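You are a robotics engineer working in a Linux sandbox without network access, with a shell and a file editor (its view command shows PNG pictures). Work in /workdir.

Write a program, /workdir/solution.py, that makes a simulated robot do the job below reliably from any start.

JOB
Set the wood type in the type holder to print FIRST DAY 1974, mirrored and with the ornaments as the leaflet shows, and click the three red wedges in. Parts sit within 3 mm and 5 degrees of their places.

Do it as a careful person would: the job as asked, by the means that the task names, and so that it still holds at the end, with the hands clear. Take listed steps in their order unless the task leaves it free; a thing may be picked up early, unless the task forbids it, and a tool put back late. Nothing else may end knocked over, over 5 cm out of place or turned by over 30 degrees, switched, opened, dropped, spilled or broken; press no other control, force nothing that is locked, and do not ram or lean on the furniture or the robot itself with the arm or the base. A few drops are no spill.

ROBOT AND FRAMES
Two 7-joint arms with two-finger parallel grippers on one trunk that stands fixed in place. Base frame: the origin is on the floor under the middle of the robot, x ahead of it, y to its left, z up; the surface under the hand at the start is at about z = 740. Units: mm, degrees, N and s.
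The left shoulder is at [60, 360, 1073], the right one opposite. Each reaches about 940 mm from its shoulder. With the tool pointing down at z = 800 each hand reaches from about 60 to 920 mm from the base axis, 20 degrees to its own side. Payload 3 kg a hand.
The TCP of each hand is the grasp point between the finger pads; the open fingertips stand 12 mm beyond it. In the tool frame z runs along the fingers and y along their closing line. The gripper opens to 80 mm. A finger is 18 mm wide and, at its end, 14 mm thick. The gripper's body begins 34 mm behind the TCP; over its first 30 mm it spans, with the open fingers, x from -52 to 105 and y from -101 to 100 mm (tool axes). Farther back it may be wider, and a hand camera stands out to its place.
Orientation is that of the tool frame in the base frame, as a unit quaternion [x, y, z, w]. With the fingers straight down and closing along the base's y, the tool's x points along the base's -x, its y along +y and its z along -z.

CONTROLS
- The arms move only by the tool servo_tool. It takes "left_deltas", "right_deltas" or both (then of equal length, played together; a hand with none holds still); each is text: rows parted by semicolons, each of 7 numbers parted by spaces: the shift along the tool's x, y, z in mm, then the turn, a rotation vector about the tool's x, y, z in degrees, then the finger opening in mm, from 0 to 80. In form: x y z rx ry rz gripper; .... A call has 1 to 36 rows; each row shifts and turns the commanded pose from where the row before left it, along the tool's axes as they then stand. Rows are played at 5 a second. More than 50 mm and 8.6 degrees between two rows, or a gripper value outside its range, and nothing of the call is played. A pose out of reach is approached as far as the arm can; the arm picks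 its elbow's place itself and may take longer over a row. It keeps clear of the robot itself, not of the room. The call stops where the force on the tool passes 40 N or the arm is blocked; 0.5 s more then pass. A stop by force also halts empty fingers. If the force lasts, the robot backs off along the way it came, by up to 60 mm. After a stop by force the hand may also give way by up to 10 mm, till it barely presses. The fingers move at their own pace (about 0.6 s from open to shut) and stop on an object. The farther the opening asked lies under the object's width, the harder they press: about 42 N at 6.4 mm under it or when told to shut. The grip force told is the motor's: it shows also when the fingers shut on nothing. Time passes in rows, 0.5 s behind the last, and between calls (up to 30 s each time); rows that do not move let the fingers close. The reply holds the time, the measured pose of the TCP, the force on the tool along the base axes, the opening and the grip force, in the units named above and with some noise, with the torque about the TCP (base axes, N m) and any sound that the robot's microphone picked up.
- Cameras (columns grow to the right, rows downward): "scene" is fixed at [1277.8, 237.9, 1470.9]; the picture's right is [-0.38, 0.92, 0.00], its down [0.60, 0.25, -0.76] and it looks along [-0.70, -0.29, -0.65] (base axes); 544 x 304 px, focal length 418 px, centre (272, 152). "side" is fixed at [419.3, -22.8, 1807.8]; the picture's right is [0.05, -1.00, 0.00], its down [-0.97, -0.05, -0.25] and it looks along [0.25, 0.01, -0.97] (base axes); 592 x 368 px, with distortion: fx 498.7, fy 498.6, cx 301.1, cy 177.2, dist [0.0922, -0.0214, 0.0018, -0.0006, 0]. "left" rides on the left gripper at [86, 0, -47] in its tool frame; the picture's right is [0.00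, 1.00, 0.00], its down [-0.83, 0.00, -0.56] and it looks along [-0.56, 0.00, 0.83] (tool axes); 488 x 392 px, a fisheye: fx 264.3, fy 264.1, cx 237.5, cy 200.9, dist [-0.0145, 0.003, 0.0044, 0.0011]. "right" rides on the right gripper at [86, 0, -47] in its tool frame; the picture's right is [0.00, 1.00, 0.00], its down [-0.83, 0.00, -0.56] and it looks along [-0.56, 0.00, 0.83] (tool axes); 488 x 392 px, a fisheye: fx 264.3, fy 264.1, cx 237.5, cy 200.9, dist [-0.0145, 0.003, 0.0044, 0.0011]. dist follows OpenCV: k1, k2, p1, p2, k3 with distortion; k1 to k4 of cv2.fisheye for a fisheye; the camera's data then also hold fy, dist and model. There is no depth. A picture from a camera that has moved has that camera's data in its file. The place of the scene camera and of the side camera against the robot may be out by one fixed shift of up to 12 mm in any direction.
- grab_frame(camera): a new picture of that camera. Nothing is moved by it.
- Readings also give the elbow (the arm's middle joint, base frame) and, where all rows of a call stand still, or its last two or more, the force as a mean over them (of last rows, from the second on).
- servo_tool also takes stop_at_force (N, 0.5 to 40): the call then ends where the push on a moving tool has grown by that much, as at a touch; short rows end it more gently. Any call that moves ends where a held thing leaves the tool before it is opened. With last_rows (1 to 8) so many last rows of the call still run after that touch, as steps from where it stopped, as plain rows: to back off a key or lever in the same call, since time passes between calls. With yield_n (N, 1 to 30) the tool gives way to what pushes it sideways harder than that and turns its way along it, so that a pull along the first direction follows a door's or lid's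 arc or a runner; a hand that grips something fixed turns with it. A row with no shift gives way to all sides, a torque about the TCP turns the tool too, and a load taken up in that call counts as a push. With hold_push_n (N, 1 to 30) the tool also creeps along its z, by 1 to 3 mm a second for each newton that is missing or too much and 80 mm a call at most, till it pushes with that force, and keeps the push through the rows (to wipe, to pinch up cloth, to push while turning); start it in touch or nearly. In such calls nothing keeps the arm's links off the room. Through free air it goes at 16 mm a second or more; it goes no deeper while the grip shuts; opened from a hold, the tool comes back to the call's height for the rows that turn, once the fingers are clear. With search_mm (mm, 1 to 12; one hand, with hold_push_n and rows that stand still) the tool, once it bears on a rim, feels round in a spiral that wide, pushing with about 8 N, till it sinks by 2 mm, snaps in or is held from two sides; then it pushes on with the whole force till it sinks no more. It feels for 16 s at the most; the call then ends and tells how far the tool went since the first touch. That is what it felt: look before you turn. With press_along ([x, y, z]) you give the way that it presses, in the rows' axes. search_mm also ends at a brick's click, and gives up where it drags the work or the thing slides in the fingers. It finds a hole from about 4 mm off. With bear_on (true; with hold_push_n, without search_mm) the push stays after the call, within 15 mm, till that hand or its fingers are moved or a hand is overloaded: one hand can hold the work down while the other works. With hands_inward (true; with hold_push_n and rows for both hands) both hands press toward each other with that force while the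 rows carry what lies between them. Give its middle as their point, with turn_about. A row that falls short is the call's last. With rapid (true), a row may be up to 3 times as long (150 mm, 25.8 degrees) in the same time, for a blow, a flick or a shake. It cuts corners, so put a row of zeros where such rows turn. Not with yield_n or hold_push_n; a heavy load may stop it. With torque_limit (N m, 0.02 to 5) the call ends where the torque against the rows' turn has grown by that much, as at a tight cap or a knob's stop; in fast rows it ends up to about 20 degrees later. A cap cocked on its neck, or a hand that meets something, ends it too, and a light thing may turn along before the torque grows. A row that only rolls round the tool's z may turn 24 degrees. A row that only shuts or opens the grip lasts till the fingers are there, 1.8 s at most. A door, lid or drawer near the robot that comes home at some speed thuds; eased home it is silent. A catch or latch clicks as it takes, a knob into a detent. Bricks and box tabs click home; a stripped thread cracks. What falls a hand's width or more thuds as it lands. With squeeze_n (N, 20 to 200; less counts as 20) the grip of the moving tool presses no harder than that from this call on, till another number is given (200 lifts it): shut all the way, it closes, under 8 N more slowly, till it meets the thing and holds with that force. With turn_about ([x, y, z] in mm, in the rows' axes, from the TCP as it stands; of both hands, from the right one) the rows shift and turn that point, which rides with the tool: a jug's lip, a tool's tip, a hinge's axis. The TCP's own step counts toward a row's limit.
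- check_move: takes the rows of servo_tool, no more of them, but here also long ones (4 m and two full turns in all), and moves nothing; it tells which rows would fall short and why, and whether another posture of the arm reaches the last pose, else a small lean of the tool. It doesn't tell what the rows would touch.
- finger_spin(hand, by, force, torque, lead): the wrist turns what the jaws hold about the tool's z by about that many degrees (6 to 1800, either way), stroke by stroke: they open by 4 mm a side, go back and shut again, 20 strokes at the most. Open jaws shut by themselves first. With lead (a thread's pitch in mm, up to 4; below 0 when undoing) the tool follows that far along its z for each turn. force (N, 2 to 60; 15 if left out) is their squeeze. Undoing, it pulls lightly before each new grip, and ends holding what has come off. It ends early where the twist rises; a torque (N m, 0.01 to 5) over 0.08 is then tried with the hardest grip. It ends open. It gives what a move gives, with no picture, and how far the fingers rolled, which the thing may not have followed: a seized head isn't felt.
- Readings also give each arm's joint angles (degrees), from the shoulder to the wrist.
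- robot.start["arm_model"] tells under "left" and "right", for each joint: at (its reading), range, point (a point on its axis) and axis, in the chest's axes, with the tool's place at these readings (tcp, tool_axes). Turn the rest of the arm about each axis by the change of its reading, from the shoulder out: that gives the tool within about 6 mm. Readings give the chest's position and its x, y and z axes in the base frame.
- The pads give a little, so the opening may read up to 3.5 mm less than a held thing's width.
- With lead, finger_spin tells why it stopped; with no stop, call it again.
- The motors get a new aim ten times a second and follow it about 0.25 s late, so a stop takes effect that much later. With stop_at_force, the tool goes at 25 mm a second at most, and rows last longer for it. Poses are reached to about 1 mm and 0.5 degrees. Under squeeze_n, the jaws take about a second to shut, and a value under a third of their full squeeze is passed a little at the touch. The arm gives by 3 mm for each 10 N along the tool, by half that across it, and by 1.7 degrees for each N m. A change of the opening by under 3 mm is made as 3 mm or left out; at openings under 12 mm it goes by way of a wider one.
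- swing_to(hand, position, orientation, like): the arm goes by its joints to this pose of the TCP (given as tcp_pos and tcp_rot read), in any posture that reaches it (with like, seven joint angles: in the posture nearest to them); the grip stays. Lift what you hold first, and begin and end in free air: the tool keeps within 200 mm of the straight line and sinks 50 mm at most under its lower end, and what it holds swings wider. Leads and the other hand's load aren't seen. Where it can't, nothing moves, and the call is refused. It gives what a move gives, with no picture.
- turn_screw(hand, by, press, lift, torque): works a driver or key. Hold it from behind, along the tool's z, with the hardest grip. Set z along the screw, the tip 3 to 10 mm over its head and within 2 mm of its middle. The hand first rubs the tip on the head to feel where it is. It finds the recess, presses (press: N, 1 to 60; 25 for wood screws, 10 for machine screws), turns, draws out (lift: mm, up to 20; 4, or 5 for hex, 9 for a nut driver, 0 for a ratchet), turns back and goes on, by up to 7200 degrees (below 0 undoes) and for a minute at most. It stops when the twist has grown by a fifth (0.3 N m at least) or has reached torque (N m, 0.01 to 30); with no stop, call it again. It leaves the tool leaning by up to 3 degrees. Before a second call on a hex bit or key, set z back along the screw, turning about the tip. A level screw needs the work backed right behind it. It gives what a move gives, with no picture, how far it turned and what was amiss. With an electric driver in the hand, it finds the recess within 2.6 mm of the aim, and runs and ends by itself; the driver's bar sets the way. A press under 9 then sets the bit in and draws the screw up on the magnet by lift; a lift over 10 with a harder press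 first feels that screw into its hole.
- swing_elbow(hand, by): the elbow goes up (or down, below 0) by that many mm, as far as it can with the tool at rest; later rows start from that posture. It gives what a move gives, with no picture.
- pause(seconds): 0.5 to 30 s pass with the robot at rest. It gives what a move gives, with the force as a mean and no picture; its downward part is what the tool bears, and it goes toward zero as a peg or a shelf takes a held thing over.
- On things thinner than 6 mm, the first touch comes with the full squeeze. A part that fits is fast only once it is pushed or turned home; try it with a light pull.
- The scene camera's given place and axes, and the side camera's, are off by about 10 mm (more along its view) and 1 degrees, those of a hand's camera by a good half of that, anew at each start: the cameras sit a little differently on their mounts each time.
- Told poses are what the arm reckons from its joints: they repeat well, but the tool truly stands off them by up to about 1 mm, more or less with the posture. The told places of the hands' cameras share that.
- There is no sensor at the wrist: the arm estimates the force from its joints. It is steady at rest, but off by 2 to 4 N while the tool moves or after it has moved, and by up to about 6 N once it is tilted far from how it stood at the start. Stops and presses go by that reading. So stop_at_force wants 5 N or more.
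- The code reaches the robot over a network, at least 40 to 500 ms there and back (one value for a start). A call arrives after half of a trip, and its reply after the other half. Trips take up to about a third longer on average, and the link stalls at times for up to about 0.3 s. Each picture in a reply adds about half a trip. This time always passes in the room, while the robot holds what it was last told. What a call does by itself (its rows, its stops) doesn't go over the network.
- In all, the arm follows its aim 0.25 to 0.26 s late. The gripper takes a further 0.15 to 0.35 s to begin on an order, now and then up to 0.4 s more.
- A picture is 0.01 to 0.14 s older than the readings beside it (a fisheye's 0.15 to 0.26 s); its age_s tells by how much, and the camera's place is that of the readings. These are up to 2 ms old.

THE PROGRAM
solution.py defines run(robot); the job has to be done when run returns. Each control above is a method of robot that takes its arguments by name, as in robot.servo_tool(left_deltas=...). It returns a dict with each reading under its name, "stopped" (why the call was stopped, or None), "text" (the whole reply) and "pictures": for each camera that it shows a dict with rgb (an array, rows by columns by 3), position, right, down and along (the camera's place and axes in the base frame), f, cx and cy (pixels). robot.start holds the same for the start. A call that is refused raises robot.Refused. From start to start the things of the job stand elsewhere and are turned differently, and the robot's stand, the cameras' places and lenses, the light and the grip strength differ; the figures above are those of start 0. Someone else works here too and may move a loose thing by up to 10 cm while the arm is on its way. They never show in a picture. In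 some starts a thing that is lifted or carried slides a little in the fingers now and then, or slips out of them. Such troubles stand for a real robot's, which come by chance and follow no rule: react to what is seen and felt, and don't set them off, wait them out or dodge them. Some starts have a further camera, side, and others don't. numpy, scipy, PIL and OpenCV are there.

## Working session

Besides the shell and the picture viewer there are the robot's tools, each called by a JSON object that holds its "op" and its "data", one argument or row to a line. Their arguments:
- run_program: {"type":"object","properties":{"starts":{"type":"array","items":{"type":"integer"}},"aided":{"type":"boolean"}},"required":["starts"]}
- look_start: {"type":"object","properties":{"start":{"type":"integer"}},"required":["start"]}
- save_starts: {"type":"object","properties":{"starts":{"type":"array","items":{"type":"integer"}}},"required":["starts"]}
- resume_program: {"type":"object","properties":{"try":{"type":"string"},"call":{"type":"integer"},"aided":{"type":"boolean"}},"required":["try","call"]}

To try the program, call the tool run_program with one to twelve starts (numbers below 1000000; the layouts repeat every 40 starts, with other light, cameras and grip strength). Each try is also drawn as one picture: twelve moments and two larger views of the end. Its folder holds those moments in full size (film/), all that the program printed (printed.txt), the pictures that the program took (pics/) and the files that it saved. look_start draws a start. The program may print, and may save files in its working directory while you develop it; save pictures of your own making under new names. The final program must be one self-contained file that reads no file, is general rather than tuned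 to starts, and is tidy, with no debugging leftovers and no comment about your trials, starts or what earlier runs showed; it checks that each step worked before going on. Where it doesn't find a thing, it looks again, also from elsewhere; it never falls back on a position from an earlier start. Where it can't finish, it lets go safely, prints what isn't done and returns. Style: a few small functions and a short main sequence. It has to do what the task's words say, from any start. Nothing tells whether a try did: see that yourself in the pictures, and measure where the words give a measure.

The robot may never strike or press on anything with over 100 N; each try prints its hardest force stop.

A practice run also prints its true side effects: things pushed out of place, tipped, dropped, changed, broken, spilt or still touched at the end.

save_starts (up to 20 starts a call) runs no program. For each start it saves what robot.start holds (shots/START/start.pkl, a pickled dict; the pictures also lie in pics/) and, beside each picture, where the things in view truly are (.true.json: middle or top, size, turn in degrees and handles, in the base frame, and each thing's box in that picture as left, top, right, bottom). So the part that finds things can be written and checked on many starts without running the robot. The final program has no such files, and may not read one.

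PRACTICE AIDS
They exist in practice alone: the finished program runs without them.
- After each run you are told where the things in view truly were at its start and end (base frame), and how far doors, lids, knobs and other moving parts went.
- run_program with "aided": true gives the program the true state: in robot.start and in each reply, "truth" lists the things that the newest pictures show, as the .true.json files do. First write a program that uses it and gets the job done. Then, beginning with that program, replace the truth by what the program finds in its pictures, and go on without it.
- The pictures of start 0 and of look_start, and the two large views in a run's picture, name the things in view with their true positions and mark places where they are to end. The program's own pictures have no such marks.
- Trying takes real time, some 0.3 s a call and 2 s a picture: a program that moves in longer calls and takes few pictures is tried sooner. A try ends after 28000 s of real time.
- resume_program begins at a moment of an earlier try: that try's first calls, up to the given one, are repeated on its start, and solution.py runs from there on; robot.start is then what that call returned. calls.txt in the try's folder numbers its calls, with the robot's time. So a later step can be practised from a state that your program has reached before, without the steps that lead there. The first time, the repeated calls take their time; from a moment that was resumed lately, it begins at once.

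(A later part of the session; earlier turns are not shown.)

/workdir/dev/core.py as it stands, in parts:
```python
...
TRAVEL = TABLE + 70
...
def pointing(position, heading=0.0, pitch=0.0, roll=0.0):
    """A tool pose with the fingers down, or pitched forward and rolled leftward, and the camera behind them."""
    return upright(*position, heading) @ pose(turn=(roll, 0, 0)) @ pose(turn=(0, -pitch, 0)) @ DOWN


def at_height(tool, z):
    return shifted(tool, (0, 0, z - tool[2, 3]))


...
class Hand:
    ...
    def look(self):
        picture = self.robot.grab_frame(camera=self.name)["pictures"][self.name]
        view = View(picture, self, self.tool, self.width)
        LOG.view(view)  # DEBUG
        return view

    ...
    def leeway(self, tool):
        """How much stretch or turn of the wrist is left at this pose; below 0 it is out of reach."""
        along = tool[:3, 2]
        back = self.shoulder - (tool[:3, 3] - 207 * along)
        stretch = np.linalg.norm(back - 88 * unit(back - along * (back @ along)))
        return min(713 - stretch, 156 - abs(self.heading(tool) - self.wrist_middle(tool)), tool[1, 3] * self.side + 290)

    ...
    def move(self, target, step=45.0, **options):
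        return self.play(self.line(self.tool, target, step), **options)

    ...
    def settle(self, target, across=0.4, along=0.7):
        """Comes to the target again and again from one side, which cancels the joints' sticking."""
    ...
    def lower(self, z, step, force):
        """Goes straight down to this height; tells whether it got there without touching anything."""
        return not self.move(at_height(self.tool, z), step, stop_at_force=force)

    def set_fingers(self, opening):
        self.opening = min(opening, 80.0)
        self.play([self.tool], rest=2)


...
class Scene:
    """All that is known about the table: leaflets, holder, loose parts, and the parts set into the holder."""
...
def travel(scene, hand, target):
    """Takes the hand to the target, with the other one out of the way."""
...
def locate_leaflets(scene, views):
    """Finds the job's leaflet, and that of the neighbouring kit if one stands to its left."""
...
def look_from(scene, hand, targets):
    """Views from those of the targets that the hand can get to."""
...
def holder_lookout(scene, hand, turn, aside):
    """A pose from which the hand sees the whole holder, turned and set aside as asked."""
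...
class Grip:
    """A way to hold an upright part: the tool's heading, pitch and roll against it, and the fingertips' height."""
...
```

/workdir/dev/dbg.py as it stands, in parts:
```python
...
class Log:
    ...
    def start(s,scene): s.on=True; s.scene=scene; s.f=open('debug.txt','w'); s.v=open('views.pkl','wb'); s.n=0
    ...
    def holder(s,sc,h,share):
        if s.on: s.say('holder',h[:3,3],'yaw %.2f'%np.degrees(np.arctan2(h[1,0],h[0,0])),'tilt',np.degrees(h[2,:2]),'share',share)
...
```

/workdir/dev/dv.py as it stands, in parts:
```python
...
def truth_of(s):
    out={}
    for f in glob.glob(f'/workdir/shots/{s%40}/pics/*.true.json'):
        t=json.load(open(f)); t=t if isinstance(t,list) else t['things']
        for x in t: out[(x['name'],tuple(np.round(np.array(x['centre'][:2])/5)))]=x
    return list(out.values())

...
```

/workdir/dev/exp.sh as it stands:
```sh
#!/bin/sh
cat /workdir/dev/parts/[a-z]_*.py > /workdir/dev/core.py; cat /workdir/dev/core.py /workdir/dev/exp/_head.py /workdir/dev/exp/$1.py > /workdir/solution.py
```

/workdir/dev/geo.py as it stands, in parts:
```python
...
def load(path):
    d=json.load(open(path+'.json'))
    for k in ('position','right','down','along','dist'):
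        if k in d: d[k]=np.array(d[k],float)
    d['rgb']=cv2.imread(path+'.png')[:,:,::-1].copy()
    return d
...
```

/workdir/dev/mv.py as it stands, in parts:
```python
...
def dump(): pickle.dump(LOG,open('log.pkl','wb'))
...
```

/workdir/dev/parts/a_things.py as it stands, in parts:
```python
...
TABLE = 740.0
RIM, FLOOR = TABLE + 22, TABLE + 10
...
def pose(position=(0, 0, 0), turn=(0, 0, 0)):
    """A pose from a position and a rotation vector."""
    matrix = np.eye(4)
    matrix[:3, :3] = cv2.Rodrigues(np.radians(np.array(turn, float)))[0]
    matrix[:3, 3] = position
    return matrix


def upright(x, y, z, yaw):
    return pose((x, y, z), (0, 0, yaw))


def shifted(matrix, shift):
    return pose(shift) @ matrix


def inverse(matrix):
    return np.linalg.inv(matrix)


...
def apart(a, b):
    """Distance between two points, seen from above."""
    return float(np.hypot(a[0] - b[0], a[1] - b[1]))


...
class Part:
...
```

```bash
cd /workdir/dev; ls; python - <<'E'
from dv import *
L=pickle.load(open('/workdir/runs/008_start5/log.pkl','rb'))
for e in L: print(e['hand'],{k:v for k,v in e.items() if k not in('rep','pic','hand')},e['rep'][e['hand']+'_tcp_pos'])
print(pickle.load(open('cal_5.pkl','rb')))
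E
```

```text
__pycache__
build.sh
cal0.pkl
cal_12.pkl
cal_16.pkl
cal_32.pkl
cal_33.pkl
cal_5.pkl
core.py
dbg.py
dv.py
exp
exp.sh
fits0.pkl
fits1.pkl
geo.py
layouts.pkl
mv.py
parts
sheet.py
summ.py
t1.py
t10.py
t11.py
t12.py
t13.py
t14.py
t15.py
t16.py
t17.py
t18.py
t19.py
t2.py
t20.py
t21.py
t22.py
t3.py
t30.py
t31.py
t4.py
t5.py
t6.py
t7.py
t8.py
t9.py
left {'tag': 'leaflet', 'truth': [{'name': 'type holder', 'centre': [814.0, 224.0, 751.0], 'size': [176.0, 112.0, 22.0], 'yaw': -122.0, 'tilt': 0, 'foot_top_z': [740.0, 762.0]}, {'name': 'letter f type', 'centre': [695.0, 262.0, 752.0], 'size': [13.0, 21.0, 23.0], 'yaw': -23.0, 'tilt': 0, 'foot_top_z': [740.0, 763.0]}, {'name': 'letter i type', 'centre': [682.0, 162.0, 752.0], 'size': [10.0, 21.0, 23.0], 'yaw': -48.0, 'tilt': 0, 'foot_top_z': [740.0, 763.0]}, {'name': 'letter r type', 'centre': [733.0, 544.0, 752.0], 'size': [15.0, 21.0, 23.0], 'yaw': 161.0, 'tilt': 0, 'foot_top_z': [740.0, 763.0]}, {'name': 'letter s type', 'centre': [571.0, 40.0, 752.0], 'size': [14.0, 21.0, 23.0], 'yaw': 139.0, 'tilt': 0, 'foot_top_z': [740.0, 763.0]}, {'name': 'letter t type', 'centre': [624.0, 272.0, 752.0], 'size': [16.0, 21.0, 23.0], 'yaw': 160.0, 'tilt': 0, 'foot_top_z': [740.0, 763.0]}, {'name': 'letter d type', 'centre': [747.0, -50.0, 752.0], 'size': [16.0, 21.0, 23.0], 'yaw': -72.0, 'tilt': 0, 'foot_top_z': [740.0, 763.0]}, {'name': 'letter a type', 'centre': [725.0, 29.0, 752.0], 'size': [17.0, 21.0, 23.0], 'yaw': 147.0, 'tilt': 0, 'foot_top_z': [740.0, 763.0]}, {'name': 'letter y type', 'centre': [830.0, 435.0, 752.0], 'size': [16.0, 21.0, 23.0], 'yaw': -23.0, 'tilt': 0, 'foot_top_z': [740.0, 763.0]}, {'name': 'post horn type', 'centre': [557.0, -90.0, 752.0], 'size': [33.0, 21.0, 23.0], 'yaw': 160.0, 'tilt': 0, 'foot_top_z':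 [740.0, 763.0]}, {'name': 'star type', 'centre': [765.0, 409.0, 752.0], 'size': [16.0, 21.0, 23.0], 'yaw': -120.0, 'tilt': 0, 'foot_top_z': [740.0, 763.0]}, {'name': 'figure one type', 'centre': [831.0, 55.0, 752.0], 'size': [12.0, 21.0, 23.0], 'yaw': -44.0, 'tilt': 0, 'foot_top_z': [740.0, 763.0]}, {'name': 'figure nine type', 'centre': [898.0, 517.0, 752.0], 'size': [14.0, 21.0, 23.0], 'yaw': -50.0, 'tilt': 0, 'foot_top_z': [740.0, 763.0]}, {'name': 'figure seven type', 'centre': [892.0, 414.0, 752.0], 'size': [14.0, 21.0, 23.0], 'yaw': -31.0, 'tilt': 0, 'foot_top_z': [740.0, 763.0]}, {'name': 'figure four type', 'centre': [663.0, 361.0, 752.0], 'size': [16.0, 21.0, 23.0], 'yaw': 68.0, 'tilt': 0, 'foot_top_z': [740.0, 763.0]}, {'name': 'star type', 'centre': [720.0, 388.0, 752.0], 'size': [16.0, 21.0, 23.0], 'yaw': 47.0, 'tilt': 0, 'foot_top_z': [740.0, 763.0]}]} [451.3, 379.2, 999.9]
right {'tag': 'leaflet', 'truth': [{'name': 'type holder', 'centre': [814.0, 224.0, 751.0], 'size': [176.0, 112.0, 22.0], 'yaw': -122.0, 'tilt': 0, 'foot_top_z': [740.0, 762.0]}, {'name': 'letter f type', 'centre': [695.0, 262.0, 752.0], 'size': [13.0, 21.0, 23.0], 'yaw': -23.0, 'tilt': 0, 'foot_top_z': [740.0, 763.0]}, {'name': 'letter i type', 'centre': [682.0, 162.0, 752.0], 'size': [10.0, 21.0, 23.0], 'yaw': -48.0, 'tilt': 0, 'foot_top_z': [740.0, 763.0]}, {'name': 'letter r type', 'centre': [733.0, 544.0, 752.0], 'size': [15.0, 21.0, 23.0], 'yaw': 161.0, 'tilt': 0, 'foot_top_z': [740.0, 763.0]}, {'name': 'letter s type', 'centre': [571.0, 40.0, 752.0], 'size': [14.0, 21.0, 23.0], 'yaw': 139.0, 'tilt': 0, 'foot_top_z': [740.0, 763.0]}, {'name': 'letter t type', 'centre': [624.0, 272.0, 752.0], 'size': [16.0, 21.0, 23.0], 'yaw': 160.0, 'tilt': 0, 'foot_top_z': [740.0, 763.0]}, {'name':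 'letter d type', 'centre': [747.0, -50.0, 752.0], 'size': [16.0, 21.0, 23.0], 'yaw': -72.0, 'tilt': 0, 'foot_top_z': [740.0, 763.0]}, {'name': 'letter a type', 'centre': [725.0, 29.0, 752.0], 'size': [17.0, 21.0, 23.0], 'yaw': 147.0, 'tilt': 0, 'foot_top_z': [740.0, 763.0]}, {'name': 'letter y type', 'centre': [830.0, 435.0, 752.0], 'size': [16.0, 21.0, 23.0], 'yaw': -23.0, 'tilt': 0, 'foot_top_z': [740.0, 763.0]}, {'name': 'post horn type', 'centre': [557.0, -90.0, 752.0], 'size': [33.0, 21.0, 23.0], 'yaw': 160.0, 'tilt': 0, 'foot_top_z': [740.0, 763.0]}, {'name': 'star type', 'centre': [765.0, 409.0, 752.0], 'size': [16.0, 21.0, 23.0], 'yaw': -120.0, 'tilt': 0, 'foot_top_z': [740.0, 763.0]}, {'name': 'figure one type', 'centre': [831.0, 55.0, 752.0], 'size': [12.0, 21.0, 23.0], 'yaw': -44.0, 'tilt': 0, 'foot_top_z': [740.0, 763.0]}, {'name': 'figure nine type', 'centre': [898.0, 517.0, 752.0], 'size': [14.0, 21.0, 23.0], 'yaw': -50.0, 'tilt': 0, 'foot_top_z': [740.0, 763.0]}, {'name': 'figure seven type', 'centre': [892.0, 414.0, 752.0], 'size': [14.0, 21.0, 23.0], 'yaw': -31.0, 'tilt': 0, 'foot_top_z': [740.0, 763.0]}, {'name': 'figure four type', 'centre': [663.0, 361.0, 752.0], 'size': [16.0, 21.0, 23.0], 'yaw': 68.0, 'tilt': 0, 'foot_top_z': [740.0, 763.0]}, {'name': 'star type', 'centre': [720.0, 388.0, 752.0], 'size': [16.0, 21.0, 23.0], 'yaw': 47.0, 'tilt': 0, 'foot_top_z': [740.0, 763.0]}]} [449.4, -100.0, 1000.1]
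right {'tag': 'holder', 'truth': [{'name': 'type holder', 'centre': [814.0, 224.0, 751.0], 'size': [176.0, 112.0, 22.0], 'yaw': -122.0, 'tilt': 0, 'foot_top_z': [740.0, 762.0]}, {'name': 'letter f type', 'centre': [695.0, 262.0, 752.0], 'size': [13.0, 21.0, 23.0], 'yaw': -23.0, 'tilt': 0, 'foot_top_z': [740.0, 763.0]}, {'name': 'letter i type', 'centre': [682.0, 162.0, 752.0], 'size': [10.0, 21.0, 23.0], 'yaw': -48.0, 'tilt': 0, 'foot_top_z': [740.0, 763.0]}, {'name': 'letter r type', 'centre': [733.0, 544.0, 752.0], 'size': [15.0, 21.0, 23.0], 'yaw': 161.0, 'tilt': 0, 'foot_top_z': [740.0, 763.0]}, {'name': 'letter s type', 'centre': [571.0, 40.0, 752.0], 'size': [14.0, 21.0, 23.0], 'yaw': 139.0, 'tilt': 0, 'foot_top_z': [740.0, 763.0]}, {'name': 'letter t type', 'centre': [624.0, 272.0, 752.0], 'size': [16.0, 21.0, 23.0], 'yaw': 160.0, 'tilt': 0, 'foot_top_z': [740.0, 763.0]}, {'name': 'letter d type', 'centre': [747.0, -50.0, 752.0], 'size': [16.0, 21.0, 23.0], 'yaw': -72.0, 'tilt': 0, 'foot_top_z': [740.0, 763.0]}, {'name': 'letter a type', 'centre': [725.0, 29.0, 752.0], 'size': [17.0, 21.0, 23.0], 'yaw': 147.0, 'tilt': 0, 'foot_top_z': [740.0, 763.0]}, {'name': 'letter y type', 'centre': [830.0, 435.0, 752.0], 'size': [16.0, 21.0, 23.0], 'yaw': -23.0, 'tilt': 0, 'foot_top_z': [740.0, 763.0]}, {'name': 'post horn type', 'centre': [557.0, -90.0, 752.0], 'size': [33.0, 21.0, 23.0], 'yaw': 160.0, 'tilt': 0, 'foot_top_z': [740.0, 763.0]}, {'name': 'star type', 'centre': [765.0, 409.0, 752.0], 'size': [16.0, 21.0, 23.0], 'yaw': -120.0, 'tilt': 0, 'foot_top_z': [740.0, 763.0]}, {'name': 'figure one type', 'centre': [831.0, 55.0, 752.0], 'size': [12.0, 21.0, 23.0], 'yaw': -44.0, 'tilt': 0, 'foot_top_z': [740.0, 763.0]}, {'name': 'figure nine type', 'centre': [898.0, 517.0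, 752.0], 'size': [14.0, 21.0, 23.0], 'yaw': -50.0, 'tilt': 0, 'foot_top_z': [740.0, 763.0]}, {'name': 'figure seven type', 'centre': [892.0, 414.0, 752.0], 'size': [14.0, 21.0, 23.0], 'yaw': -31.0, 'tilt': 0, 'foot_top_z': [740.0, 763.0]}, {'name': 'figure four type', 'centre': [663.0, 361.0, 752.0], 'size': [16.0, 21.0, 23.0], 'yaw': 68.0, 'tilt': 0, 'foot_top_z': [740.0, 763.0]}, {'name': 'star type', 'centre': [720.0, 388.0, 752.0], 'size': [16.0, 21.0, 23.0], 'yaw': 47.0, 'tilt': 0, 'foot_top_z': [740.0, 763.0]}]} [660.5, 105.2, 899.0]
right {'tag': 'holder', 'truth': [{'name': 'type holder', 'centre': [814.0, 224.0, 751.0], 'size': [176.0, 112.0, 22.0], 'yaw': -122.0, 'tilt': 0, 'foot_top_z': [740.0, 762.0]}, {'name': 'letter f type', 'centre': [695.0, 262.0, 752.0], 'size': [13.0, 21.0, 23.0], 'yaw': -23.0, 'tilt': 0, 'foot_top_z': [740.0, 763.0]}, {'name': 'letter i type', 'centre': [682.0, 162.0, 752.0], 'size': [10.0, 21.0, 23.0], 'yaw': -48.0, 'tilt': 0, 'foot_top_z': [740.0, 763.0]}, {'name': 'letter r type', 'centre': [733.0, 544.0, 752.0], 'size': [15.0, 21.0, 23.0], 'yaw': 161.0, 'tilt': 0, 'foot_top_z': [740.0, 763.0]}, {'name': 'letter s type', 'centre': [571.0, 40.0, 752.0], 'size': [14.0, 21.0, 23.0], 'yaw': 139.0, 'tilt': 0, 'foot_top_z': [740.0, 763.0]}, {'name': 'letter t type', 'centre': [624.0, 272.0, 752.0], 'size': [16.0, 21.0, 23.0], 'yaw': 160.0, 'tilt': 0, 'foot_top_z': [740.0, 763.0]}, {'name': 'letter d type', 'centre': [747.0, -50.0, 752.0], 'size': [16.0, 21.0, 23.0], 'yaw': -72.0, 'tilt': 0, 'foot_top_z': [740.0, 763.0]}, {'name': 'letter a type', 'centre': [725.0, 29.0, 752.0], 'size': [17.0, 21.0, 23.0], 'yaw': 147.0, 'tilt': 0, 'foot_top_z': [740.0, 763.0]}, {'name': 'letter y type', 'centre': [830.0, 435.0, 752.0], 'size': [16.0, 21.0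, 23.0], 'yaw': -23.0, 'tilt': 0, 'foot_top_z': [740.0, 763.0]}, {'name': 'post horn type', 'centre': [557.0, -90.0, 752.0], 'size': [33.0, 21.0, 23.0], 'yaw': 160.0, 'tilt': 0, 'foot_top_z': [740.0, 763.0]}, {'name': 'star type', 'centre': [765.0, 409.0, 752.0], 'size': [16.0, 21.0, 23.0], 'yaw': -120.0, 'tilt': 0, 'foot_top_z': [740.0, 763.0]}, {'name': 'figure one type', 'centre': [831.0, 55.0, 752.0], 'size': [12.0, 21.0, 23.0], 'yaw': -44.0, 'tilt': 0, 'foot_top_z': [740.0, 763.0]}, {'name': 'figure nine type', 'centre': [898.0, 517.0, 752.0], 'size': [14.0, 21.0, 23.0], 'yaw': -50.0, 'tilt': 0, 'foot_top_z': [740.0, 763.0]}, {'name': 'figure seven type', 'centre': [892.0, 414.0, 752.0], 'size': [14.0, 21.0, 23.0], 'yaw': -31.0, 'tilt': 0, 'foot_top_z': [740.0, 763.0]}, {'name': 'figure four type', 'centre': [663.0, 361.0, 752.0], 'size': [16.0, 21.0, 23.0], 'yaw': 68.0, 'tilt': 0, 'foot_top_z': [740.0, 763.0]}, {'name': 'star type', 'centre': [720.0, 388.0, 752.0], 'size': [16.0, 21.0, 23.0], 'yaw': 47.0, 'tilt': 0, 'foot_top_z': [740.0, 763.0]}]} [660.9, 104.8, 870.2]
right {'tag': 'holder', 'truth': [{'name': 'type holder', 'centre': [814.0, 224.0, 751.0], 'size': [176.0, 112.0, 22.0], 'yaw': -122.0, 'tilt': 0, 'foot_top_z': [740.0, 762.0]}, {'name': 'letter f type', 'centre': [695.0, 262.0, 752.0], 'size': [13.0, 21.0, 23.0], 'yaw': -23.0, 'tilt': 0, 'foot_top_z': [740.0, 763.0]}, {'name': 'letter i type', 'centre': [682.0, 162.0, 752.0], 'size': [10.0, 21.0, 23.0], 'yaw': -48.0, 'tilt': 0, 'foot_top_z': [740.0, 763.0]}, {'name': 'letter r type', 'centre': [733.0, 544.0, 752.0], 'size': [15.0, 21.0, 23.0], 'yaw': 161.0, 'tilt': 0, 'foot_top_z': [740.0, 763.0]}, {'name': 'letter s type', 'centre': [571.0, 40.0, 752.0], 'size': [14.0, 21.0, 23.0], 'yaw': 139.0, 'tilt':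 0, 'foot_top_z': [740.0, 763.0]}, {'name': 'letter t type', 'centre': [624.0, 272.0, 752.0], 'size': [16.0, 21.0, 23.0], 'yaw': 160.0, 'tilt': 0, 'foot_top_z': [740.0, 763.0]}, {'name': 'letter d type', 'centre': [747.0, -50.0, 752.0], 'size': [16.0, 21.0, 23.0], 'yaw': -72.0, 'tilt': 0, 'foot_top_z': [740.0, 763.0]}, {'name': 'letter a type', 'centre': [725.0, 29.0, 752.0], 'size': [17.0, 21.0, 23.0], 'yaw': 147.0, 'tilt': 0, 'foot_top_z': [740.0, 763.0]}, {'name': 'letter y type', 'centre': [830.0, 435.0, 752.0], 'size': [16.0, 21.0, 23.0], 'yaw': -23.0, 'tilt': 0, 'foot_top_z': [740.0, 763.0]}, {'name': 'post horn type', 'centre': [557.0, -90.0, 752.0], 'size': [33.0, 21.0, 23.0], 'yaw': 160.0, 'tilt': 0, 'foot_top_z': [740.0, 763.0]}, {'name': 'star type', 'centre': [765.0, 409.0, 752.0], 'size': [16.0, 21.0, 23.0], 'yaw': -120.0, 'tilt': 0, 'foot_top_z': [740.0, 763.0]}, {'name': 'figure one type', 'centre': [831.0, 55.0, 752.0], 'size': [12.0, 21.0, 23.0], 'yaw': -44.0, 'tilt': 0, 'foot_top_z': [740.0, 763.0]}, {'name': 'figure nine type', 'centre': [898.0, 517.0, 752.0], 'size': [14.0, 21.0, 23.0], 'yaw': -50.0, 'tilt': 0, 'foot_top_z': [740.0, 763.0]}, {'name': 'figure seven type', 'centre': [892.0, 414.0, 752.0], 'size': [14.0, 21.0, 23.0], 'yaw': -31.0, 'tilt': 0, 'foot_top_z': [740.0, 763.0]}, {'name': 'figure four type', 'centre': [663.0, 361.0, 752.0], 'size': [16.0, 21.0, 23.0], 'yaw': 68.0, 'tilt': 0, 'foot_top_z': [740.0, 763.0]}, {'name': 'star type', 'centre': [720.0, 388.0, 752.0], 'size': [16.0, 21.0, 23.0], 'yaw': 47.0, 'tilt': 0, 'foot_top_z': [740.0, 763.0]}]} [660.5, 104.8, 870.2]
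right {'tag': 'survey', 'truth': [{'name': 'type holder', 'centre': [814.0, 224.0, 751.0], 'size': [176.0, 112.0, 22.0], 'yaw': -122.0, 'tilt': 0, 'foot_top_z': [740.0, 762.0]}, {'name': 'letter f type', 'centre': [695.0, 262.0, 752.0], 'size': [13.0, 21.0, 23.0], 'yaw': -23.0, 'tilt': 0, 'foot_top_z': [740.0, 763.0]}, {'name': 'letter i type', 'centre': [682.0, 162.0, 752.0], 'size': [10.0, 21.0, 23.0], 'yaw': -48.0, 'tilt': 0, 'foot_top_z': [740.0, 763.0]}, {'name': 'letter r type', 'centre': [733.0, 544.0, 752.0], 'size': [15.0, 21.0, 23.0], 'yaw': 161.0, 'tilt': 0, 'foot_top_z': [740.0, 763.0]}, {'name': 'letter s type', 'centre': [571.0, 40.0, 752.0], 'size': [14.0, 21.0, 23.0], 'yaw': 139.0, 'tilt': 0, 'foot_top_z': [740.0, 763.0]}, {'name': 'letter t type', 'centre': [624.0, 272.0, 752.0], 'size': [16.0, 21.0, 23.0], 'yaw': 160.0, 'tilt': 0, 'foot_top_z': [740.0, 763.0]}, {'name': 'letter d type', 'centre': [747.0, -50.0, 752.0], 'size': [16.0, 21.0, 23.0], 'yaw': -72.0, 'tilt': 0, 'foot_top_z': [740.0, 763.0]}, {'name': 'letter a type', 'centre': [725.0, 29.0, 752.0], 'size': [17.0, 21.0, 23.0], 'yaw': 147.0, 'tilt': 0, 'foot_top_z': [740.0, 763.0]}, {'name': 'letter y type', 'centre': [830.0, 435.0, 752.0], 'size': [16.0, 21.0, 23.0], 'yaw': -23.0, 'tilt': 0, 'foot_top_z': [740.0, 763.0]}, {'name': 'post horn type', 'centre': [557.0, -90.0, 752.0], 'size': [33.0, 21.0, 23.0], 'yaw': 160.0, 'tilt': 0, 'foot_top_z': [740.0, 763.0]}, {'name': 'star type', 'centre': [765.0, 409.0, 752.0], 'size': [16.0, 21.0, 23.0], 'yaw': -120.0, 'tilt': 0, 'foot_top_z': [740.0, 763.0]}, {'name': 'figure one type', 'centre': [831.0, 55.0, 752.0], 'size': [12.0, 21.0, 23.0], 'yaw': -44.0, 'tilt': 0, 'foot_top_z': [740.0, 763.0]}, {'name': 'figure nine type', 'centre': [898.0, 517.0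, 752.0], 'size': [14.0, 21.0, 23.0], 'yaw': -50.0, 'tilt': 0, 'foot_top_z': [740.0, 763.0]}, {'name': 'figure seven type', 'centre': [892.0, 414.0, 752.0], 'size': [14.0, 21.0, 23.0], 'yaw': -31.0, 'tilt': 0, 'foot_top_z': [740.0, 763.0]}, {'name': 'figure four type', 'centre': [663.0, 361.0, 752.0], 'size': [16.0, 21.0, 23.0], 'yaw': 68.0, 'tilt': 0, 'foot_top_z': [740.0, 763.0]}, {'name': 'star type', 'centre': [720.0, 388.0, 752.0], 'size': [16.0, 21.0, 23.0], 'yaw': 47.0, 'tilt': 0, 'foot_top_z': [740.0, 763.0]}]} [479.4, 59.9, 910.9]
right {'tag': 'survey', 'truth': [{'name': 'type holder', 'centre': [814.0, 224.0, 751.0], 'size': [176.0, 112.0, 22.0], 'yaw': -122.0, 'tilt': 0, 'foot_top_z': [740.0, 762.0]}, {'name': 'letter f type', 'centre': [695.0, 262.0, 752.0], 'size': [13.0, 21.0, 23.0], 'yaw': -23.0, 'tilt': 0, 'foot_top_z': [740.0, 763.0]}, {'name': 'letter i type', 'centre': [682.0, 162.0, 752.0], 'size': [10.0, 21.0, 23.0], 'yaw': -48.0, 'tilt': 0, 'foot_top_z': [740.0, 763.0]}, {'name': 'letter r type', 'centre': [733.0, 544.0, 752.0], 'size': [15.0, 21.0, 23.0], 'yaw': 161.0, 'tilt': 0, 'foot_top_z': [740.0, 763.0]}, {'name': 'letter s type', 'centre': [571.0, 40.0, 752.0], 'size': [14.0, 21.0, 23.0], 'yaw': 139.0, 'tilt': 0, 'foot_top_z': [740.0, 763.0]}, {'name': 'letter t type', 'centre': [624.0, 272.0, 752.0], 'size': [16.0, 21.0, 23.0], 'yaw': 160.0, 'tilt': 0, 'foot_top_z': [740.0, 763.0]}, {'name': 'letter d type', 'centre': [747.0, -50.0, 752.0], 'size': [16.0, 21.0, 23.0], 'yaw': -72.0, 'tilt': 0, 'foot_top_z': [740.0, 763.0]}, {'name': 'letter a type', 'centre': [725.0, 29.0, 752.0], 'size': [17.0, 21.0, 23.0], 'yaw': 147.0, 'tilt': 0, 'foot_top_z': [740.0, 763.0]}, {'name': 'letter y type', 'centre': [830.0, 435.0, 752.0], 'size': [16.0, 21.0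, 23.0], 'yaw': -23.0, 'tilt': 0, 'foot_top_z': [740.0, 763.0]}, {'name': 'post horn type', 'centre': [557.0, -90.0, 752.0], 'size': [33.0, 21.0, 23.0], 'yaw': 160.0, 'tilt': 0, 'foot_top_z': [740.0, 763.0]}, {'name': 'star type', 'centre': [765.0, 409.0, 752.0], 'size': [16.0, 21.0, 23.0], 'yaw': -120.0, 'tilt': 0, 'foot_top_z': [740.0, 763.0]}, {'name': 'figure one type', 'centre': [831.0, 55.0, 752.0], 'size': [12.0, 21.0, 23.0], 'yaw': -44.0, 'tilt': 0, 'foot_top_z': [740.0, 763.0]}, {'name': 'figure nine type', 'centre': [898.0, 517.0, 752.0], 'size': [14.0, 21.0, 23.0], 'yaw': -50.0, 'tilt': 0, 'foot_top_z': [740.0, 763.0]}, {'name': 'figure seven type', 'centre': [892.0, 414.0, 752.0], 'size': [14.0, 21.0, 23.0], 'yaw': -31.0, 'tilt': 0, 'foot_top_z': [740.0, 763.0]}, {'name': 'figure four type', 'centre': [663.0, 361.0, 752.0], 'size': [16.0, 21.0, 23.0], 'yaw': 68.0, 'tilt': 0, 'foot_top_z': [740.0, 763.0]}, {'name': 'star type', 'centre': [720.0, 388.0, 752.0], 'size': [16.0, 21.0, 23.0], 'yaw': 47.0, 'tilt': 0, 'foot_top_z': [740.0, 763.0]}]} [620.0, 59.3, 910.5]
< truncated lines 53-66 >
....0, 'tilt': 0, 'foot_top_z': [740.0, 763.0]}, {'name': 'figure nine type', 'centre': [898.0, 517.0, 752.0], 'size': [14.0, 21.0, 23.0], 'yaw': -50.0, 'tilt': 0, 'foot_top_z': [740.0, 763.0]}, {'name': 'figure seven type', 'centre': [892.0, 414.0, 752.0], 'size': [14.0, 21.0, 23.0], 'yaw': -31.0, 'tilt': 0, 'foot_top_z': [740.0, 763.0]}, {'name': 'figure four type', 'centre': [663.0, 361.0, 752.0], 'size': [16.0, 21.0, 23.0], 'yaw': 68.0, 'tilt': 0, 'foot_top_z': [740.0, 763.0]}, {'name': 'star type', 'centre': [720.0, 388.0, 752.0], 'size': [16.0, 21.0, 23.0], 'yaw': 47.0, 'tilt': 0, 'foot_top_z': [740.0, 763.0]}]} [759.7, 260.2, 910.1]
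left {'tag': 'survey', 'truth': [{'name': 'type holder', 'centre': [814.0, 224.0, 751.0], 'size': [176.0, 112.0, 22.0], 'yaw': -122.0, 'tilt': 0, 'foot_top_z': [740.0, 762.0]}, {'name': 'letter f type', 'centre': [695.0, 262.0, 752.0], 'size': [13.0, 21.0, 23.0], 'yaw': -23.0, 'tilt': 0, 'foot_top_z': [740.0, 763.0]}, {'name': 'letter i type', 'centre': [682.0, 162.0, 752.0], 'size': [10.0, 21.0, 23.0], 'yaw': -48.0, 'tilt': 0, 'foot_top_z': [740.0, 763.0]}, {'name': 'letter r type', 'centre': [733.0, 544.0, 752.0], 'size': [15.0, 21.0, 23.0], 'yaw': 161.0, 'tilt': 0, 'foot_top_z': [740.0, 763.0]}, {'name': 'letter s type', 'centre': [571.0, 40.0, 752.0], 'size': [14.0, 21.0, 23.0], 'yaw': 139.0, 'tilt': 0, 'foot_top_z': [740.0, 763.0]}, {'name': 'letter t type', 'centre': [624.0, 272.0, 752.0], 'size': [16.0, 21.0, 23.0], 'yaw': 160.0, 'tilt': 0, 'foot_top_z': [740.0, 763.0]}, {'name': 'letter d type', 'centre': [747.0, -50.0, 752.0], 'size': [16.0, 21.0, 23.0], 'yaw': -72.0, 'tilt': 0, 'foot_top_z': [740.0, 763.0]}, {'name': 'letter a type', 'centre': [725.0, 29.0, 752.0], 'size': [17.0, 21.0, 23.0], 'yaw': 147.0, 'tilt': 0, 'foot_top_z': [740.0, 763.0]}, {'name': 'letter y type', 'centre': [830.0, 435.0, 752.0], 'size': [16.0, 21.0, 23.0], 'yaw': -23.0, 'tilt': 0, 'foot_top_z': [740.0, 763.0]}, {'name': 'post horn type', 'centre': [557.0, -90.0, 752.0], 'size': [33.0, 21.0, 23.0], 'yaw': 160.0, 'tilt': 0, 'foot_top_z': [740.0, 763.0]}, {'name': 'star type', 'centre': [765.0, 409.0, 752.0], 'size': [16.0, 21.0, 23.0], 'yaw': -120.0, 'tilt': 0, 'foot_top_z': [740.0, 763.0]}, {'name': 'figure one type', 'centre': [831.0, 55.0, 752.0], 'size': [12.0, 21.0, 23.0], 'yaw': -44.0, 'tilt': 0, 'foot_top_z': [740.0, 763.0]}, {'name': 'figure nine type', 'centre': [898.0, 517.0,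 752.0], 'size': [14.0, 21.0, 23.0], 'yaw': -50.0, 'tilt': 0, 'foot_top_z': [740.0, 763.0]}, {'name': 'figure seven type', 'centre': [892.0, 414.0, 752.0], 'size': [14.0, 21.0, 23.0], 'yaw': -31.0, 'tilt': 0, 'foot_top_z': [740.0, 763.0]}, {'name': 'figure four type', 'centre': [663.0, 361.0, 752.0], 'size': [16.0, 21.0, 23.0], 'yaw': 68.0, 'tilt': 0, 'foot_top_z': [740.0, 763.0]}, {'name': 'star type', 'centre': [720.0, 388.0, 752.0], 'size': [16.0, 21.0, 23.0], 'yaw': 47.0, 'tilt': 0, 'foot_top_z': [740.0, 763.0]}]} [619.7, 260.4, 910.1]
left {'tag': 'survey', 'truth': [{'name': 'type holder', 'centre': [814.0, 224.0, 751.0], 'size': [176.0, 112.0, 22.0], 'yaw': -122.0, 'tilt': 0, 'foot_top_z': [740.0, 762.0]}, {'name': 'letter f type', 'centre': [695.0, 262.0, 752.0], 'size': [13.0, 21.0, 23.0], 'yaw': -23.0, 'tilt': 0, 'foot_top_z': [740.0, 763.0]}, {'name': 'letter i type', 'centre': [682.0, 162.0, 752.0], 'size': [10.0, 21.0, 23.0], 'yaw': -48.0, 'tilt': 0, 'foot_top_z': [740.0, 763.0]}, {'name': 'letter r type', 'centre': [733.0, 544.0, 752.0], 'size': [15.0, 21.0, 23.0], 'yaw': 161.0, 'tilt': 0, 'foot_top_z': [740.0, 763.0]}, {'name': 'letter s type', 'centre': [571.0, 40.0, 752.0], 'size': [14.0, 21.0, 23.0], 'yaw': 139.0, 'tilt': 0, 'foot_top_z': [740.0, 763.0]}, {'name': 'letter t type', 'centre': [624.0, 272.0, 752.0], 'size': [16.0, 21.0, 23.0], 'yaw': 160.0, 'tilt': 0, 'foot_top_z': [740.0, 763.0]}, {'name': 'letter d type', 'centre': [747.0, -50.0, 752.0], 'size': [16.0, 21.0, 23.0], 'yaw': -72.0, 'tilt': 0, 'foot_top_z': [740.0, 763.0]}, {'name': 'letter a type', 'centre': [725.0, 29.0, 752.0], 'size': [17.0, 21.0, 23.0], 'yaw': 147.0, 'tilt': 0, 'foot_top_z': [740.0, 763.0]}, {'name': 'letter y type', 'centre': [830.0, 435.0, 752.0], 'size': [16.0, 21.0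, 23.0], 'yaw': -23.0, 'tilt': 0, 'foot_top_z': [740.0, 763.0]}, {'name': 'post horn type', 'centre': [557.0, -90.0, 752.0], 'size': [33.0, 21.0, 23.0], 'yaw': 160.0, 'tilt': 0, 'foot_top_z': [740.0, 763.0]}, {'name': 'star type', 'centre': [765.0, 409.0, 752.0], 'size': [16.0, 21.0, 23.0], 'yaw': -120.0, 'tilt': 0, 'foot_top_z': [740.0, 763.0]}, {'name': 'figure one type', 'centre': [831.0, 55.0, 752.0], 'size': [12.0, 21.0, 23.0], 'yaw': -44.0, 'tilt': 0, 'foot_top_z': [740.0, 763.0]}, {'name': 'figure nine type', 'centre': [898.0, 517.0, 752.0], 'size': [14.0, 21.0, 23.0], 'yaw': -50.0, 'tilt': 0, 'foot_top_z': [740.0, 763.0]}, {'name': 'figure seven type', 'centre': [892.0, 414.0, 752.0], 'size': [14.0, 21.0, 23.0], 'yaw': -31.0, 'tilt': 0, 'foot_top_z': [740.0, 763.0]}, {'name': 'figure four type', 'centre': [663.0, 361.0, 752.0], 'size': [16.0, 21.0, 23.0], 'yaw': 68.0, 'tilt': 0, 'foot_top_z': [740.0, 763.0]}, {'name': 'star type', 'centre': [720.0, 388.0, 752.0], 'size': [16.0, 21.0, 23.0], 'yaw': 47.0, 'tilt': 0, 'foot_top_z': [740.0, 763.0]}]} [480.0, 260.3, 910.2]
left {'tag': 'survey', 'truth': [{'name': 'type holder', 'centre': [814.0, 224.0, 751.0], 'size': [176.0, 112.0, 22.0], 'yaw': -122.0, 'tilt': 0, 'foot_top_z': [740.0, 762.0]}, {'name': 'letter f type', 'centre': [695.0, 262.0, 752.0], 'size': [13.0, 21.0, 23.0], 'yaw': -23.0, 'tilt': 0, 'foot_top_z': [740.0, 763.0]}, {'name': 'letter i type', 'centre': [682.0, 162.0, 752.0], 'size': [10.0, 21.0, 23.0], 'yaw': -48.0, 'tilt': 0, 'foot_top_z': [740.0, 763.0]}, {'name': 'letter r type', 'centre': [733.0, 544.0, 752.0], 'size': [15.0, 21.0, 23.0], 'yaw': 161.0, 'tilt': 0, 'foot_top_z': [740.0, 763.0]}, {'name': 'letter s type', 'centre': [571.0, 40.0, 752.0], 'size': [14.0, 21.0, 23.0], 'yaw': 139.0, 'tilt':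 0, 'foot_top_z': [740.0, 763.0]}, {'name': 'letter t type', 'centre': [624.0, 272.0, 752.0], 'size': [16.0, 21.0, 23.0], 'yaw': 160.0, 'tilt': 0, 'foot_top_z': [740.0, 763.0]}, {'name': 'letter d type', 'centre': [747.0, -50.0, 752.0], 'size': [16.0, 21.0, 23.0], 'yaw': -72.0, 'tilt': 0, 'foot_top_z': [740.0, 763.0]}, {'name': 'letter a type', 'centre': [725.0, 29.0, 752.0], 'size': [17.0, 21.0, 23.0], 'yaw': 147.0, 'tilt': 0, 'foot_top_z': [740.0, 763.0]}, {'name': 'letter y type', 'centre': [830.0, 435.0, 752.0], 'size': [16.0, 21.0, 23.0], 'yaw': -23.0, 'tilt': 0, 'foot_top_z': [740.0, 763.0]}, {'name': 'post horn type', 'centre': [557.0, -90.0, 752.0], 'size': [33.0, 21.0, 23.0], 'yaw': 160.0, 'tilt': 0, 'foot_top_z': [740.0, 763.0]}, {'name': 'star type', 'centre': [765.0, 409.0, 752.0], 'size': [16.0, 21.0, 23.0], 'yaw': -120.0, 'tilt': 0, 'foot_top_z': [740.0, 763.0]}, {'name': 'figure one type', 'centre': [831.0, 55.0, 752.0], 'size': [12.0, 21.0, 23.0], 'yaw': -44.0, 'tilt': 0, 'foot_top_z': [740.0, 763.0]}, {'name': 'figure nine type', 'centre': [898.0, 517.0, 752.0], 'size': [14.0, 21.0, 23.0], 'yaw': -50.0, 'tilt': 0, 'foot_top_z': [740.0, 763.0]}, {'name': 'figure seven type', 'centre': [892.0, 414.0, 752.0], 'size': [14.0, 21.0, 23.0], 'yaw': -31.0, 'tilt': 0, 'foot_top_z': [740.0, 763.0]}, {'name': 'figure four type', 'centre': [663.0, 361.0, 752.0], 'size': [16.0, 21.0, 23.0], 'yaw': 68.0, 'tilt': 0, 'foot_top_z': [740.0, 763.0]}, {'name': 'star type', 'centre': [720.0, 388.0, 752.0], 'size': [16.0, 21.0, 23.0], 'yaw': 47.0, 'tilt': 0, 'foot_top_z': [740.0, 763.0]}]} [479.5, 450.0, 910.1]
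left {'tag': 'survey', 'truth': [{'name': 'type holder', 'centre': [814.0, 224.0, 751.0], 'size': [176.0, 112.0, 22.0], 'yaw': -122.0, 'tilt': 0, 'foot_top_z': [740.0, 762.0]}, {'name': 'letter f type', 'centre': [695.0, 262.0, 752.0], 'size': [13.0, 21.0, 23.0], 'yaw': -23.0, 'tilt': 0, 'foot_top_z': [740.0, 763.0]}, {'name': 'letter i type', 'centre': [682.0, 162.0, 752.0], 'size': [10.0, 21.0, 23.0], 'yaw': -48.0, 'tilt': 0, 'foot_top_z': [740.0, 763.0]}, {'name': 'letter r type', 'centre': [733.0, 544.0, 752.0], 'size': [15.0, 21.0, 23.0], 'yaw': 161.0, 'tilt': 0, 'foot_top_z': [740.0, 763.0]}, {'name': 'letter s type', 'centre': [571.0, 40.0, 752.0], 'size': [14.0, 21.0, 23.0], 'yaw': 139.0, 'tilt': 0, 'foot_top_z': [740.0, 763.0]}, {'name': 'letter t type', 'centre': [624.0, 272.0, 752.0], 'size': [16.0, 21.0, 23.0], 'yaw': 160.0, 'tilt': 0, 'foot_top_z': [740.0, 763.0]}, {'name': 'letter d type', 'centre': [747.0, -50.0, 752.0], 'size': [16.0, 21.0, 23.0], 'yaw': -72.0, 'tilt': 0, 'foot_top_z': [740.0, 763.0]}, {'name': 'letter a type', 'centre': [725.0, 29.0, 752.0], 'size': [17.0, 21.0, 23.0], 'yaw': 147.0, 'tilt': 0, 'foot_top_z': [740.0, 763.0]}, {'name': 'letter y type', 'centre': [830.0, 435.0, 752.0], 'size': [16.0, 21.0, 23.0], 'yaw': -23.0, 'tilt': 0, 'foot_top_z': [740.0, 763.0]}, {'name': 'post horn type', 'centre': [557.0, -90.0, 752.0], 'size': [33.0, 21.0, 23.0], 'yaw': 160.0, 'tilt': 0, 'foot_top_z': [740.0, 763.0]}, {'name': 'star type', 'centre': [765.0, 409.0, 752.0], 'size': [16.0, 21.0, 23.0], 'yaw': -120.0, 'tilt': 0, 'foot_top_z': [740.0, 763.0]}, {'name': 'figure one type', 'centre': [831.0, 55.0, 752.0], 'size': [12.0, 21.0, 23.0], 'yaw': -44.0, 'tilt': 0, 'foot_top_z': [740.0, 763.0]}, {'name': 'figure nine type', 'centre': [898.0, 517.0,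 752.0], 'size': [14.0, 21.0, 23.0], 'yaw': -50.0, 'tilt': 0, 'foot_top_z': [740.0, 763.0]}, {'name': 'figure seven type', 'centre': [892.0, 414.0, 752.0], 'size': [14.0, 21.0, 23.0], 'yaw': -31.0, 'tilt': 0, 'foot_top_z': [740.0, 763.0]}, {'name': 'figure four type', 'centre': [663.0, 361.0, 752.0], 'size': [16.0, 21.0, 23.0], 'yaw': 68.0, 'tilt': 0, 'foot_top_z': [740.0, 763.0]}, {'name': 'star type', 'centre': [720.0, 388.0, 752.0], 'size': [16.0, 21.0, 23.0], 'yaw': 47.0, 'tilt': 0, 'foot_top_z': [740.0, 763.0]}]} [619.6, 449.5, 909.7]
left {'tag': 'survey', 'truth': [{'name': 'type holder', 'centre': [814.0, 224.0, 751.0], 'size': [176.0, 112.0, 22.0], 'yaw': -122.0, 'tilt': 0, 'foot_top_z': [740.0, 762.0]}, {'name': 'letter f type', 'centre': [695.0, 262.0, 752.0], 'size': [13.0, 21.0, 23.0], 'yaw': -23.0, 'tilt': 0, 'foot_top_z': [740.0, 763.0]}, {'name': 'letter i type', 'centre': [682.0, 162.0, 752.0], 'size': [10.0, 21.0, 23.0], 'yaw': -48.0, 'tilt': 0, 'foot_top_z': [740.0, 763.0]}, {'name': 'letter r type', 'centre': [733.0, 544.0, 752.0], 'size': [15.0, 21.0, 23.0], 'yaw': 161.0, 'tilt': 0, 'foot_top_z': [740.0, 763.0]}, {'name': 'letter s type', 'centre': [571.0, 40.0, 752.0], 'size': [14.0, 21.0, 23.0], 'yaw': 139.0, 'tilt': 0, 'foot_top_z': [740.0, 763.0]}, {'name': 'letter t type', 'centre': [624.0, 272.0, 752.0], 'size': [16.0, 21.0, 23.0], 'yaw': 160.0, 'tilt': 0, 'foot_top_z': [740.0, 763.0]}, {'name': 'letter d type', 'centre': [747.0, -50.0, 752.0], 'size': [16.0, 21.0, 23.0], 'yaw': -72.0, 'tilt': 0, 'foot_top_z': [740.0, 763.0]}, {'name': 'letter a type', 'centre': [725.0, 29.0, 752.0], 'size': [17.0, 21.0, 23.0], 'yaw': 147.0, 'tilt': 0, 'foot_top_z': [740.0, 763.0]}, {'name': 'letter y type', 'centre': [830.0, 435.0, 752.0], 'size': [16.0, 21.0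, 23.0], 'yaw': -23.0, 'tilt': 0, 'foot_top_z': [740.0, 763.0]}, {'name': 'post horn type', 'centre': [557.0, -90.0, 752.0], 'size': [33.0, 21.0, 23.0], 'yaw': 160.0, 'tilt': 0, 'foot_top_z': [740.0, 763.0]}, {'name': 'star type', 'centre': [765.0, 409.0, 752.0], 'size': [16.0, 21.0, 23.0], 'yaw': -120.0, 'tilt': 0, 'foot_top_z': [740.0, 763.0]}, {'name': 'figure one type', 'centre': [831.0, 55.0, 752.0], 'size': [12.0, 21.0, 23.0], 'yaw': -44.0, 'tilt': 0, 'foot_top_z': [740.0, 763.0]}, {'name': 'figure nine type', 'centre': [898.0, 517.0, 752.0], 'size': [14.0, 21.0, 23.0], 'yaw': -50.0, 'tilt': 0, 'foot_top_z': [740.0, 763.0]}, {'name': 'figure seven type', 'centre': [892.0, 414.0, 752.0], 'size': [14.0, 21.0, 23.0], 'yaw': -31.0, 'tilt': 0, 'foot_top_z': [740.0, 763.0]}, {'name': 'figure four type', 'centre': [663.0, 361.0, 752.0], 'size': [16.0, 21.0, 23.0], 'yaw': 68.0, 'tilt': 0, 'foot_top_z': [740.0, 763.0]}, {'name': 'star type', 'centre': [720.0, 388.0, 752.0], 'size': [16.0, 21.0, 23.0], 'yaw': 47.0, 'tilt': 0, 'foot_top_z': [740.0, 763.0]}]} [759.4, 449.9, 910.2]
({'left': array([[  1.  ,  -0.01,   0.01,  -1.28],
       [  0.01,   1.  ,   0.01, -48.09],
       [ -0.01,  -0.01,   1.  , -76.81],
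       [  0.  ,   0.  ,   0.  ,   1.  ]]), 'right': array([[  1.  ,   0.  ,  -0.  ,  -4.26],
       [ -0.  ,   1.  ,  -0.  , -43.57],
       [  0.  ,   0.  ,   1.  , -86.47],
       [  0.  ,   0.  ,   0.  ,   1.  ]])}, [array([[  0.87,   0.03,   0.49, 932.  ],
       [ -0.02,   1.  ,  -0.01, 164.47],
       [ -0.49,   0.  ,   0.87, 740.  ],
       [  0.  ,   0.  ,   0.  ,   1.  ]]), array([[  0.87,   0.04,   0.49, 952.09],
       [ -0.04,   1.  ,  -0.02, 835.55],
       [ -0.49,   0.  ,   0.87, 740.  ],
       [  0.  ,   0.  ,   0.  ,   1.  ]])], array([[ -0.52,   0.85,   0.  , 812.14],
       [ -0.85,  -0.52,  -0.  , 225.91],
       [ -0.  ,   0.  ,   1.  , 762.  ],
       [  0.  ,   0.  ,   0.  ,   1.  ]]))
```

```bash
cd /workdir/dev; cat > exp/e4.py <<'E'
def run(robot):
    scene=Scene(robot); LOG.start(scene); notes=[]
    overview=[]
    for hand, y in zip(scene.hands, (380, -100)): overview += look_from(scene, hand, [pointing((450, y, 1000), pitch=25)])
    locate_leaflets(scene, overview)
    T=robot.grab_frame(camera='scene')['truth']
    h=[t for t in T if t['name']=='type holder'][0]; scene.holder=upright(*h['centre'][:2],RIM,h['yaw'])
    K={'letter f':'F','letter i':'I','letter r':'R','letter t':'T','letter d':'D','letter a':'A','letter y':'Y','figure one':'1','figure nine':'9','figure seven':'7','figure four':'4','letter s':'S','star':'star'}
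    parts=[Part(K[t['name'][:-5]],upright(*t['centre'][:2],TABLE,t['yaw'])) for t in T if t['name'][:-5] in K]
    for hand in scene.hands[::-1]:
        hand.opening=80.
        for dz,back,list_ in ((0,0,[(-85,0),(-40,55),(0,-55),(40,55),(85,0)]),(-70,35,[(-85,0),(-30,0),(30,0),(85,0)])):
            for turn,aside in list_:
                t=holder_lookout(scene,hand,turn,aside); t=shifted(t,(0,0,dz))@pose((-back,0,0))
                for v in look_from(scene,hand,[t]): notes.append((LOG.n-1,'holder'))
        def room(p): return min([apart(p.middle,q.middle) for q in parts if q is not p]+[apart(p.middle,scene.holder[:3,3])-80])
        p=min([p for p in parts if room(p)>60],key=lambda p:apart(p.middle,(560,150*hand.side))); parts.remove(p)
        hs=sorted((0,90,180,270),key=lambda a:-hand.leeway(p.pose@Grip(a).hold))[:3]
        hs=[a for a in hs if hand.leeway(p.pose@Grip(a).hold)>5]
        a0=[a for a in hs if a%180==0][0]; a1=[a for a in hs if a%180==90][0]
        for a in (a1,a0,a1):
            t=p.pose@Grip(a,height=12).hold; hand.opening=34.
            travel(scene,hand,at_height(t,TRAVEL)); hand.settle(at_height(t,790),.3); hand.lower(t[2,3],5,8); hand.set_fingers(0)
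            c=hand.tool; y=c[:3,1]; p=Part(p.kind,shifted(p.pose,y*(y@(c[:3,3]-p.pose[:3,3]))*(1,1,0))); hand.set_fingers(34); hand.move(at_height(hand.tool,TRAVEL))
        for a in hs:
            t=p.pose@Grip(a).hold; travel(scene,hand,at_height(t,TRAVEL)); hand.look(); notes.append((LOG.n-1,'close',p.kind,p.pose))
        t=p.pose@Grip(a0).hold; travel(scene,hand,at_height(t,TRAVEL)); hand.settle(at_height(t,790),.3); hand.lower(t[2,3],5,8); hand.set_fingers(0)
        hold=inverse(hand.tool)@p.pose; hold[1,3]=0; g=hand.tool
        for a in hs:
            travel(scene,hand,at_height(p.pose@Grip(a).hold,TRAVEL)); hand.look(); notes.append((LOG.n-1,'held',p.kind,hold))
        travel(scene,hand,at_height(g,TRAVEL)); hand.lower(g[2,3]+.5,5,8); hand.set_fingers(34); hand.move(at_height(hand.tool,TRAVEL))
        pickle.dump(notes,open('notes.pkl','wb'))
E
sh exp.sh e4; cat > t32.py <<'E'
from dv import *
for s in range(40):
    h=[t for t in truth_of(s) if t['name']=='type holder']
    print(s,h[0]['centre'][:2] if h else None,end='; ')
E
python t32.py
```

```text
0 [708.0, 3.0]; 1 [700.0, 197.0]; 2 [708.0, 35.0]; 3 [725.0, 140.0]; 4 [657.0, -11.0]; 5 [814.0, 224.0]; 6 [750.0, 160.0]; 7 [702.0, -17.0]; 8 [682.0, 82.0]; 9 [676.0, -19.0]; 10 [656.0, 15.0]; 11 [664.0, 24.0]; 12 [659.0, 68.0]; 13 [500.0, 188.0]; 14 [673.0, -8.0]; 15 [722.0, 175.0]; 16 [675.0, 90.0]; 17 [730.0, 98.0]; 18 [688.0, 61.0]; 19 [703.0, 150.0]; 20 [668.0, 8.0]; 21 [751.0, 75.0]; 22 [675.0, -10.0]; 23 [685.0, -13.0]; 24 [675.0, 140.0]; 25 [551.0, 120.0]; 26 [676.0, 112.0]; 27 [730.0, 140.0]; 28 [575.0, 41.0]; 29 [574.0, 2.0]; 30 [669.0, 5.0]; 31 [665.0, 101.0]; 32 [675.0, 190.0]; 33 [549.0, 123.0]; 34 [694.0, 22.0]; 35 [659.0, -10.0]; 36 [756.0, 118.0]; 37 [725.0, 140.0]; 38 [675.0, 12.0]; 39 [723.0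, 61.0]; 
```

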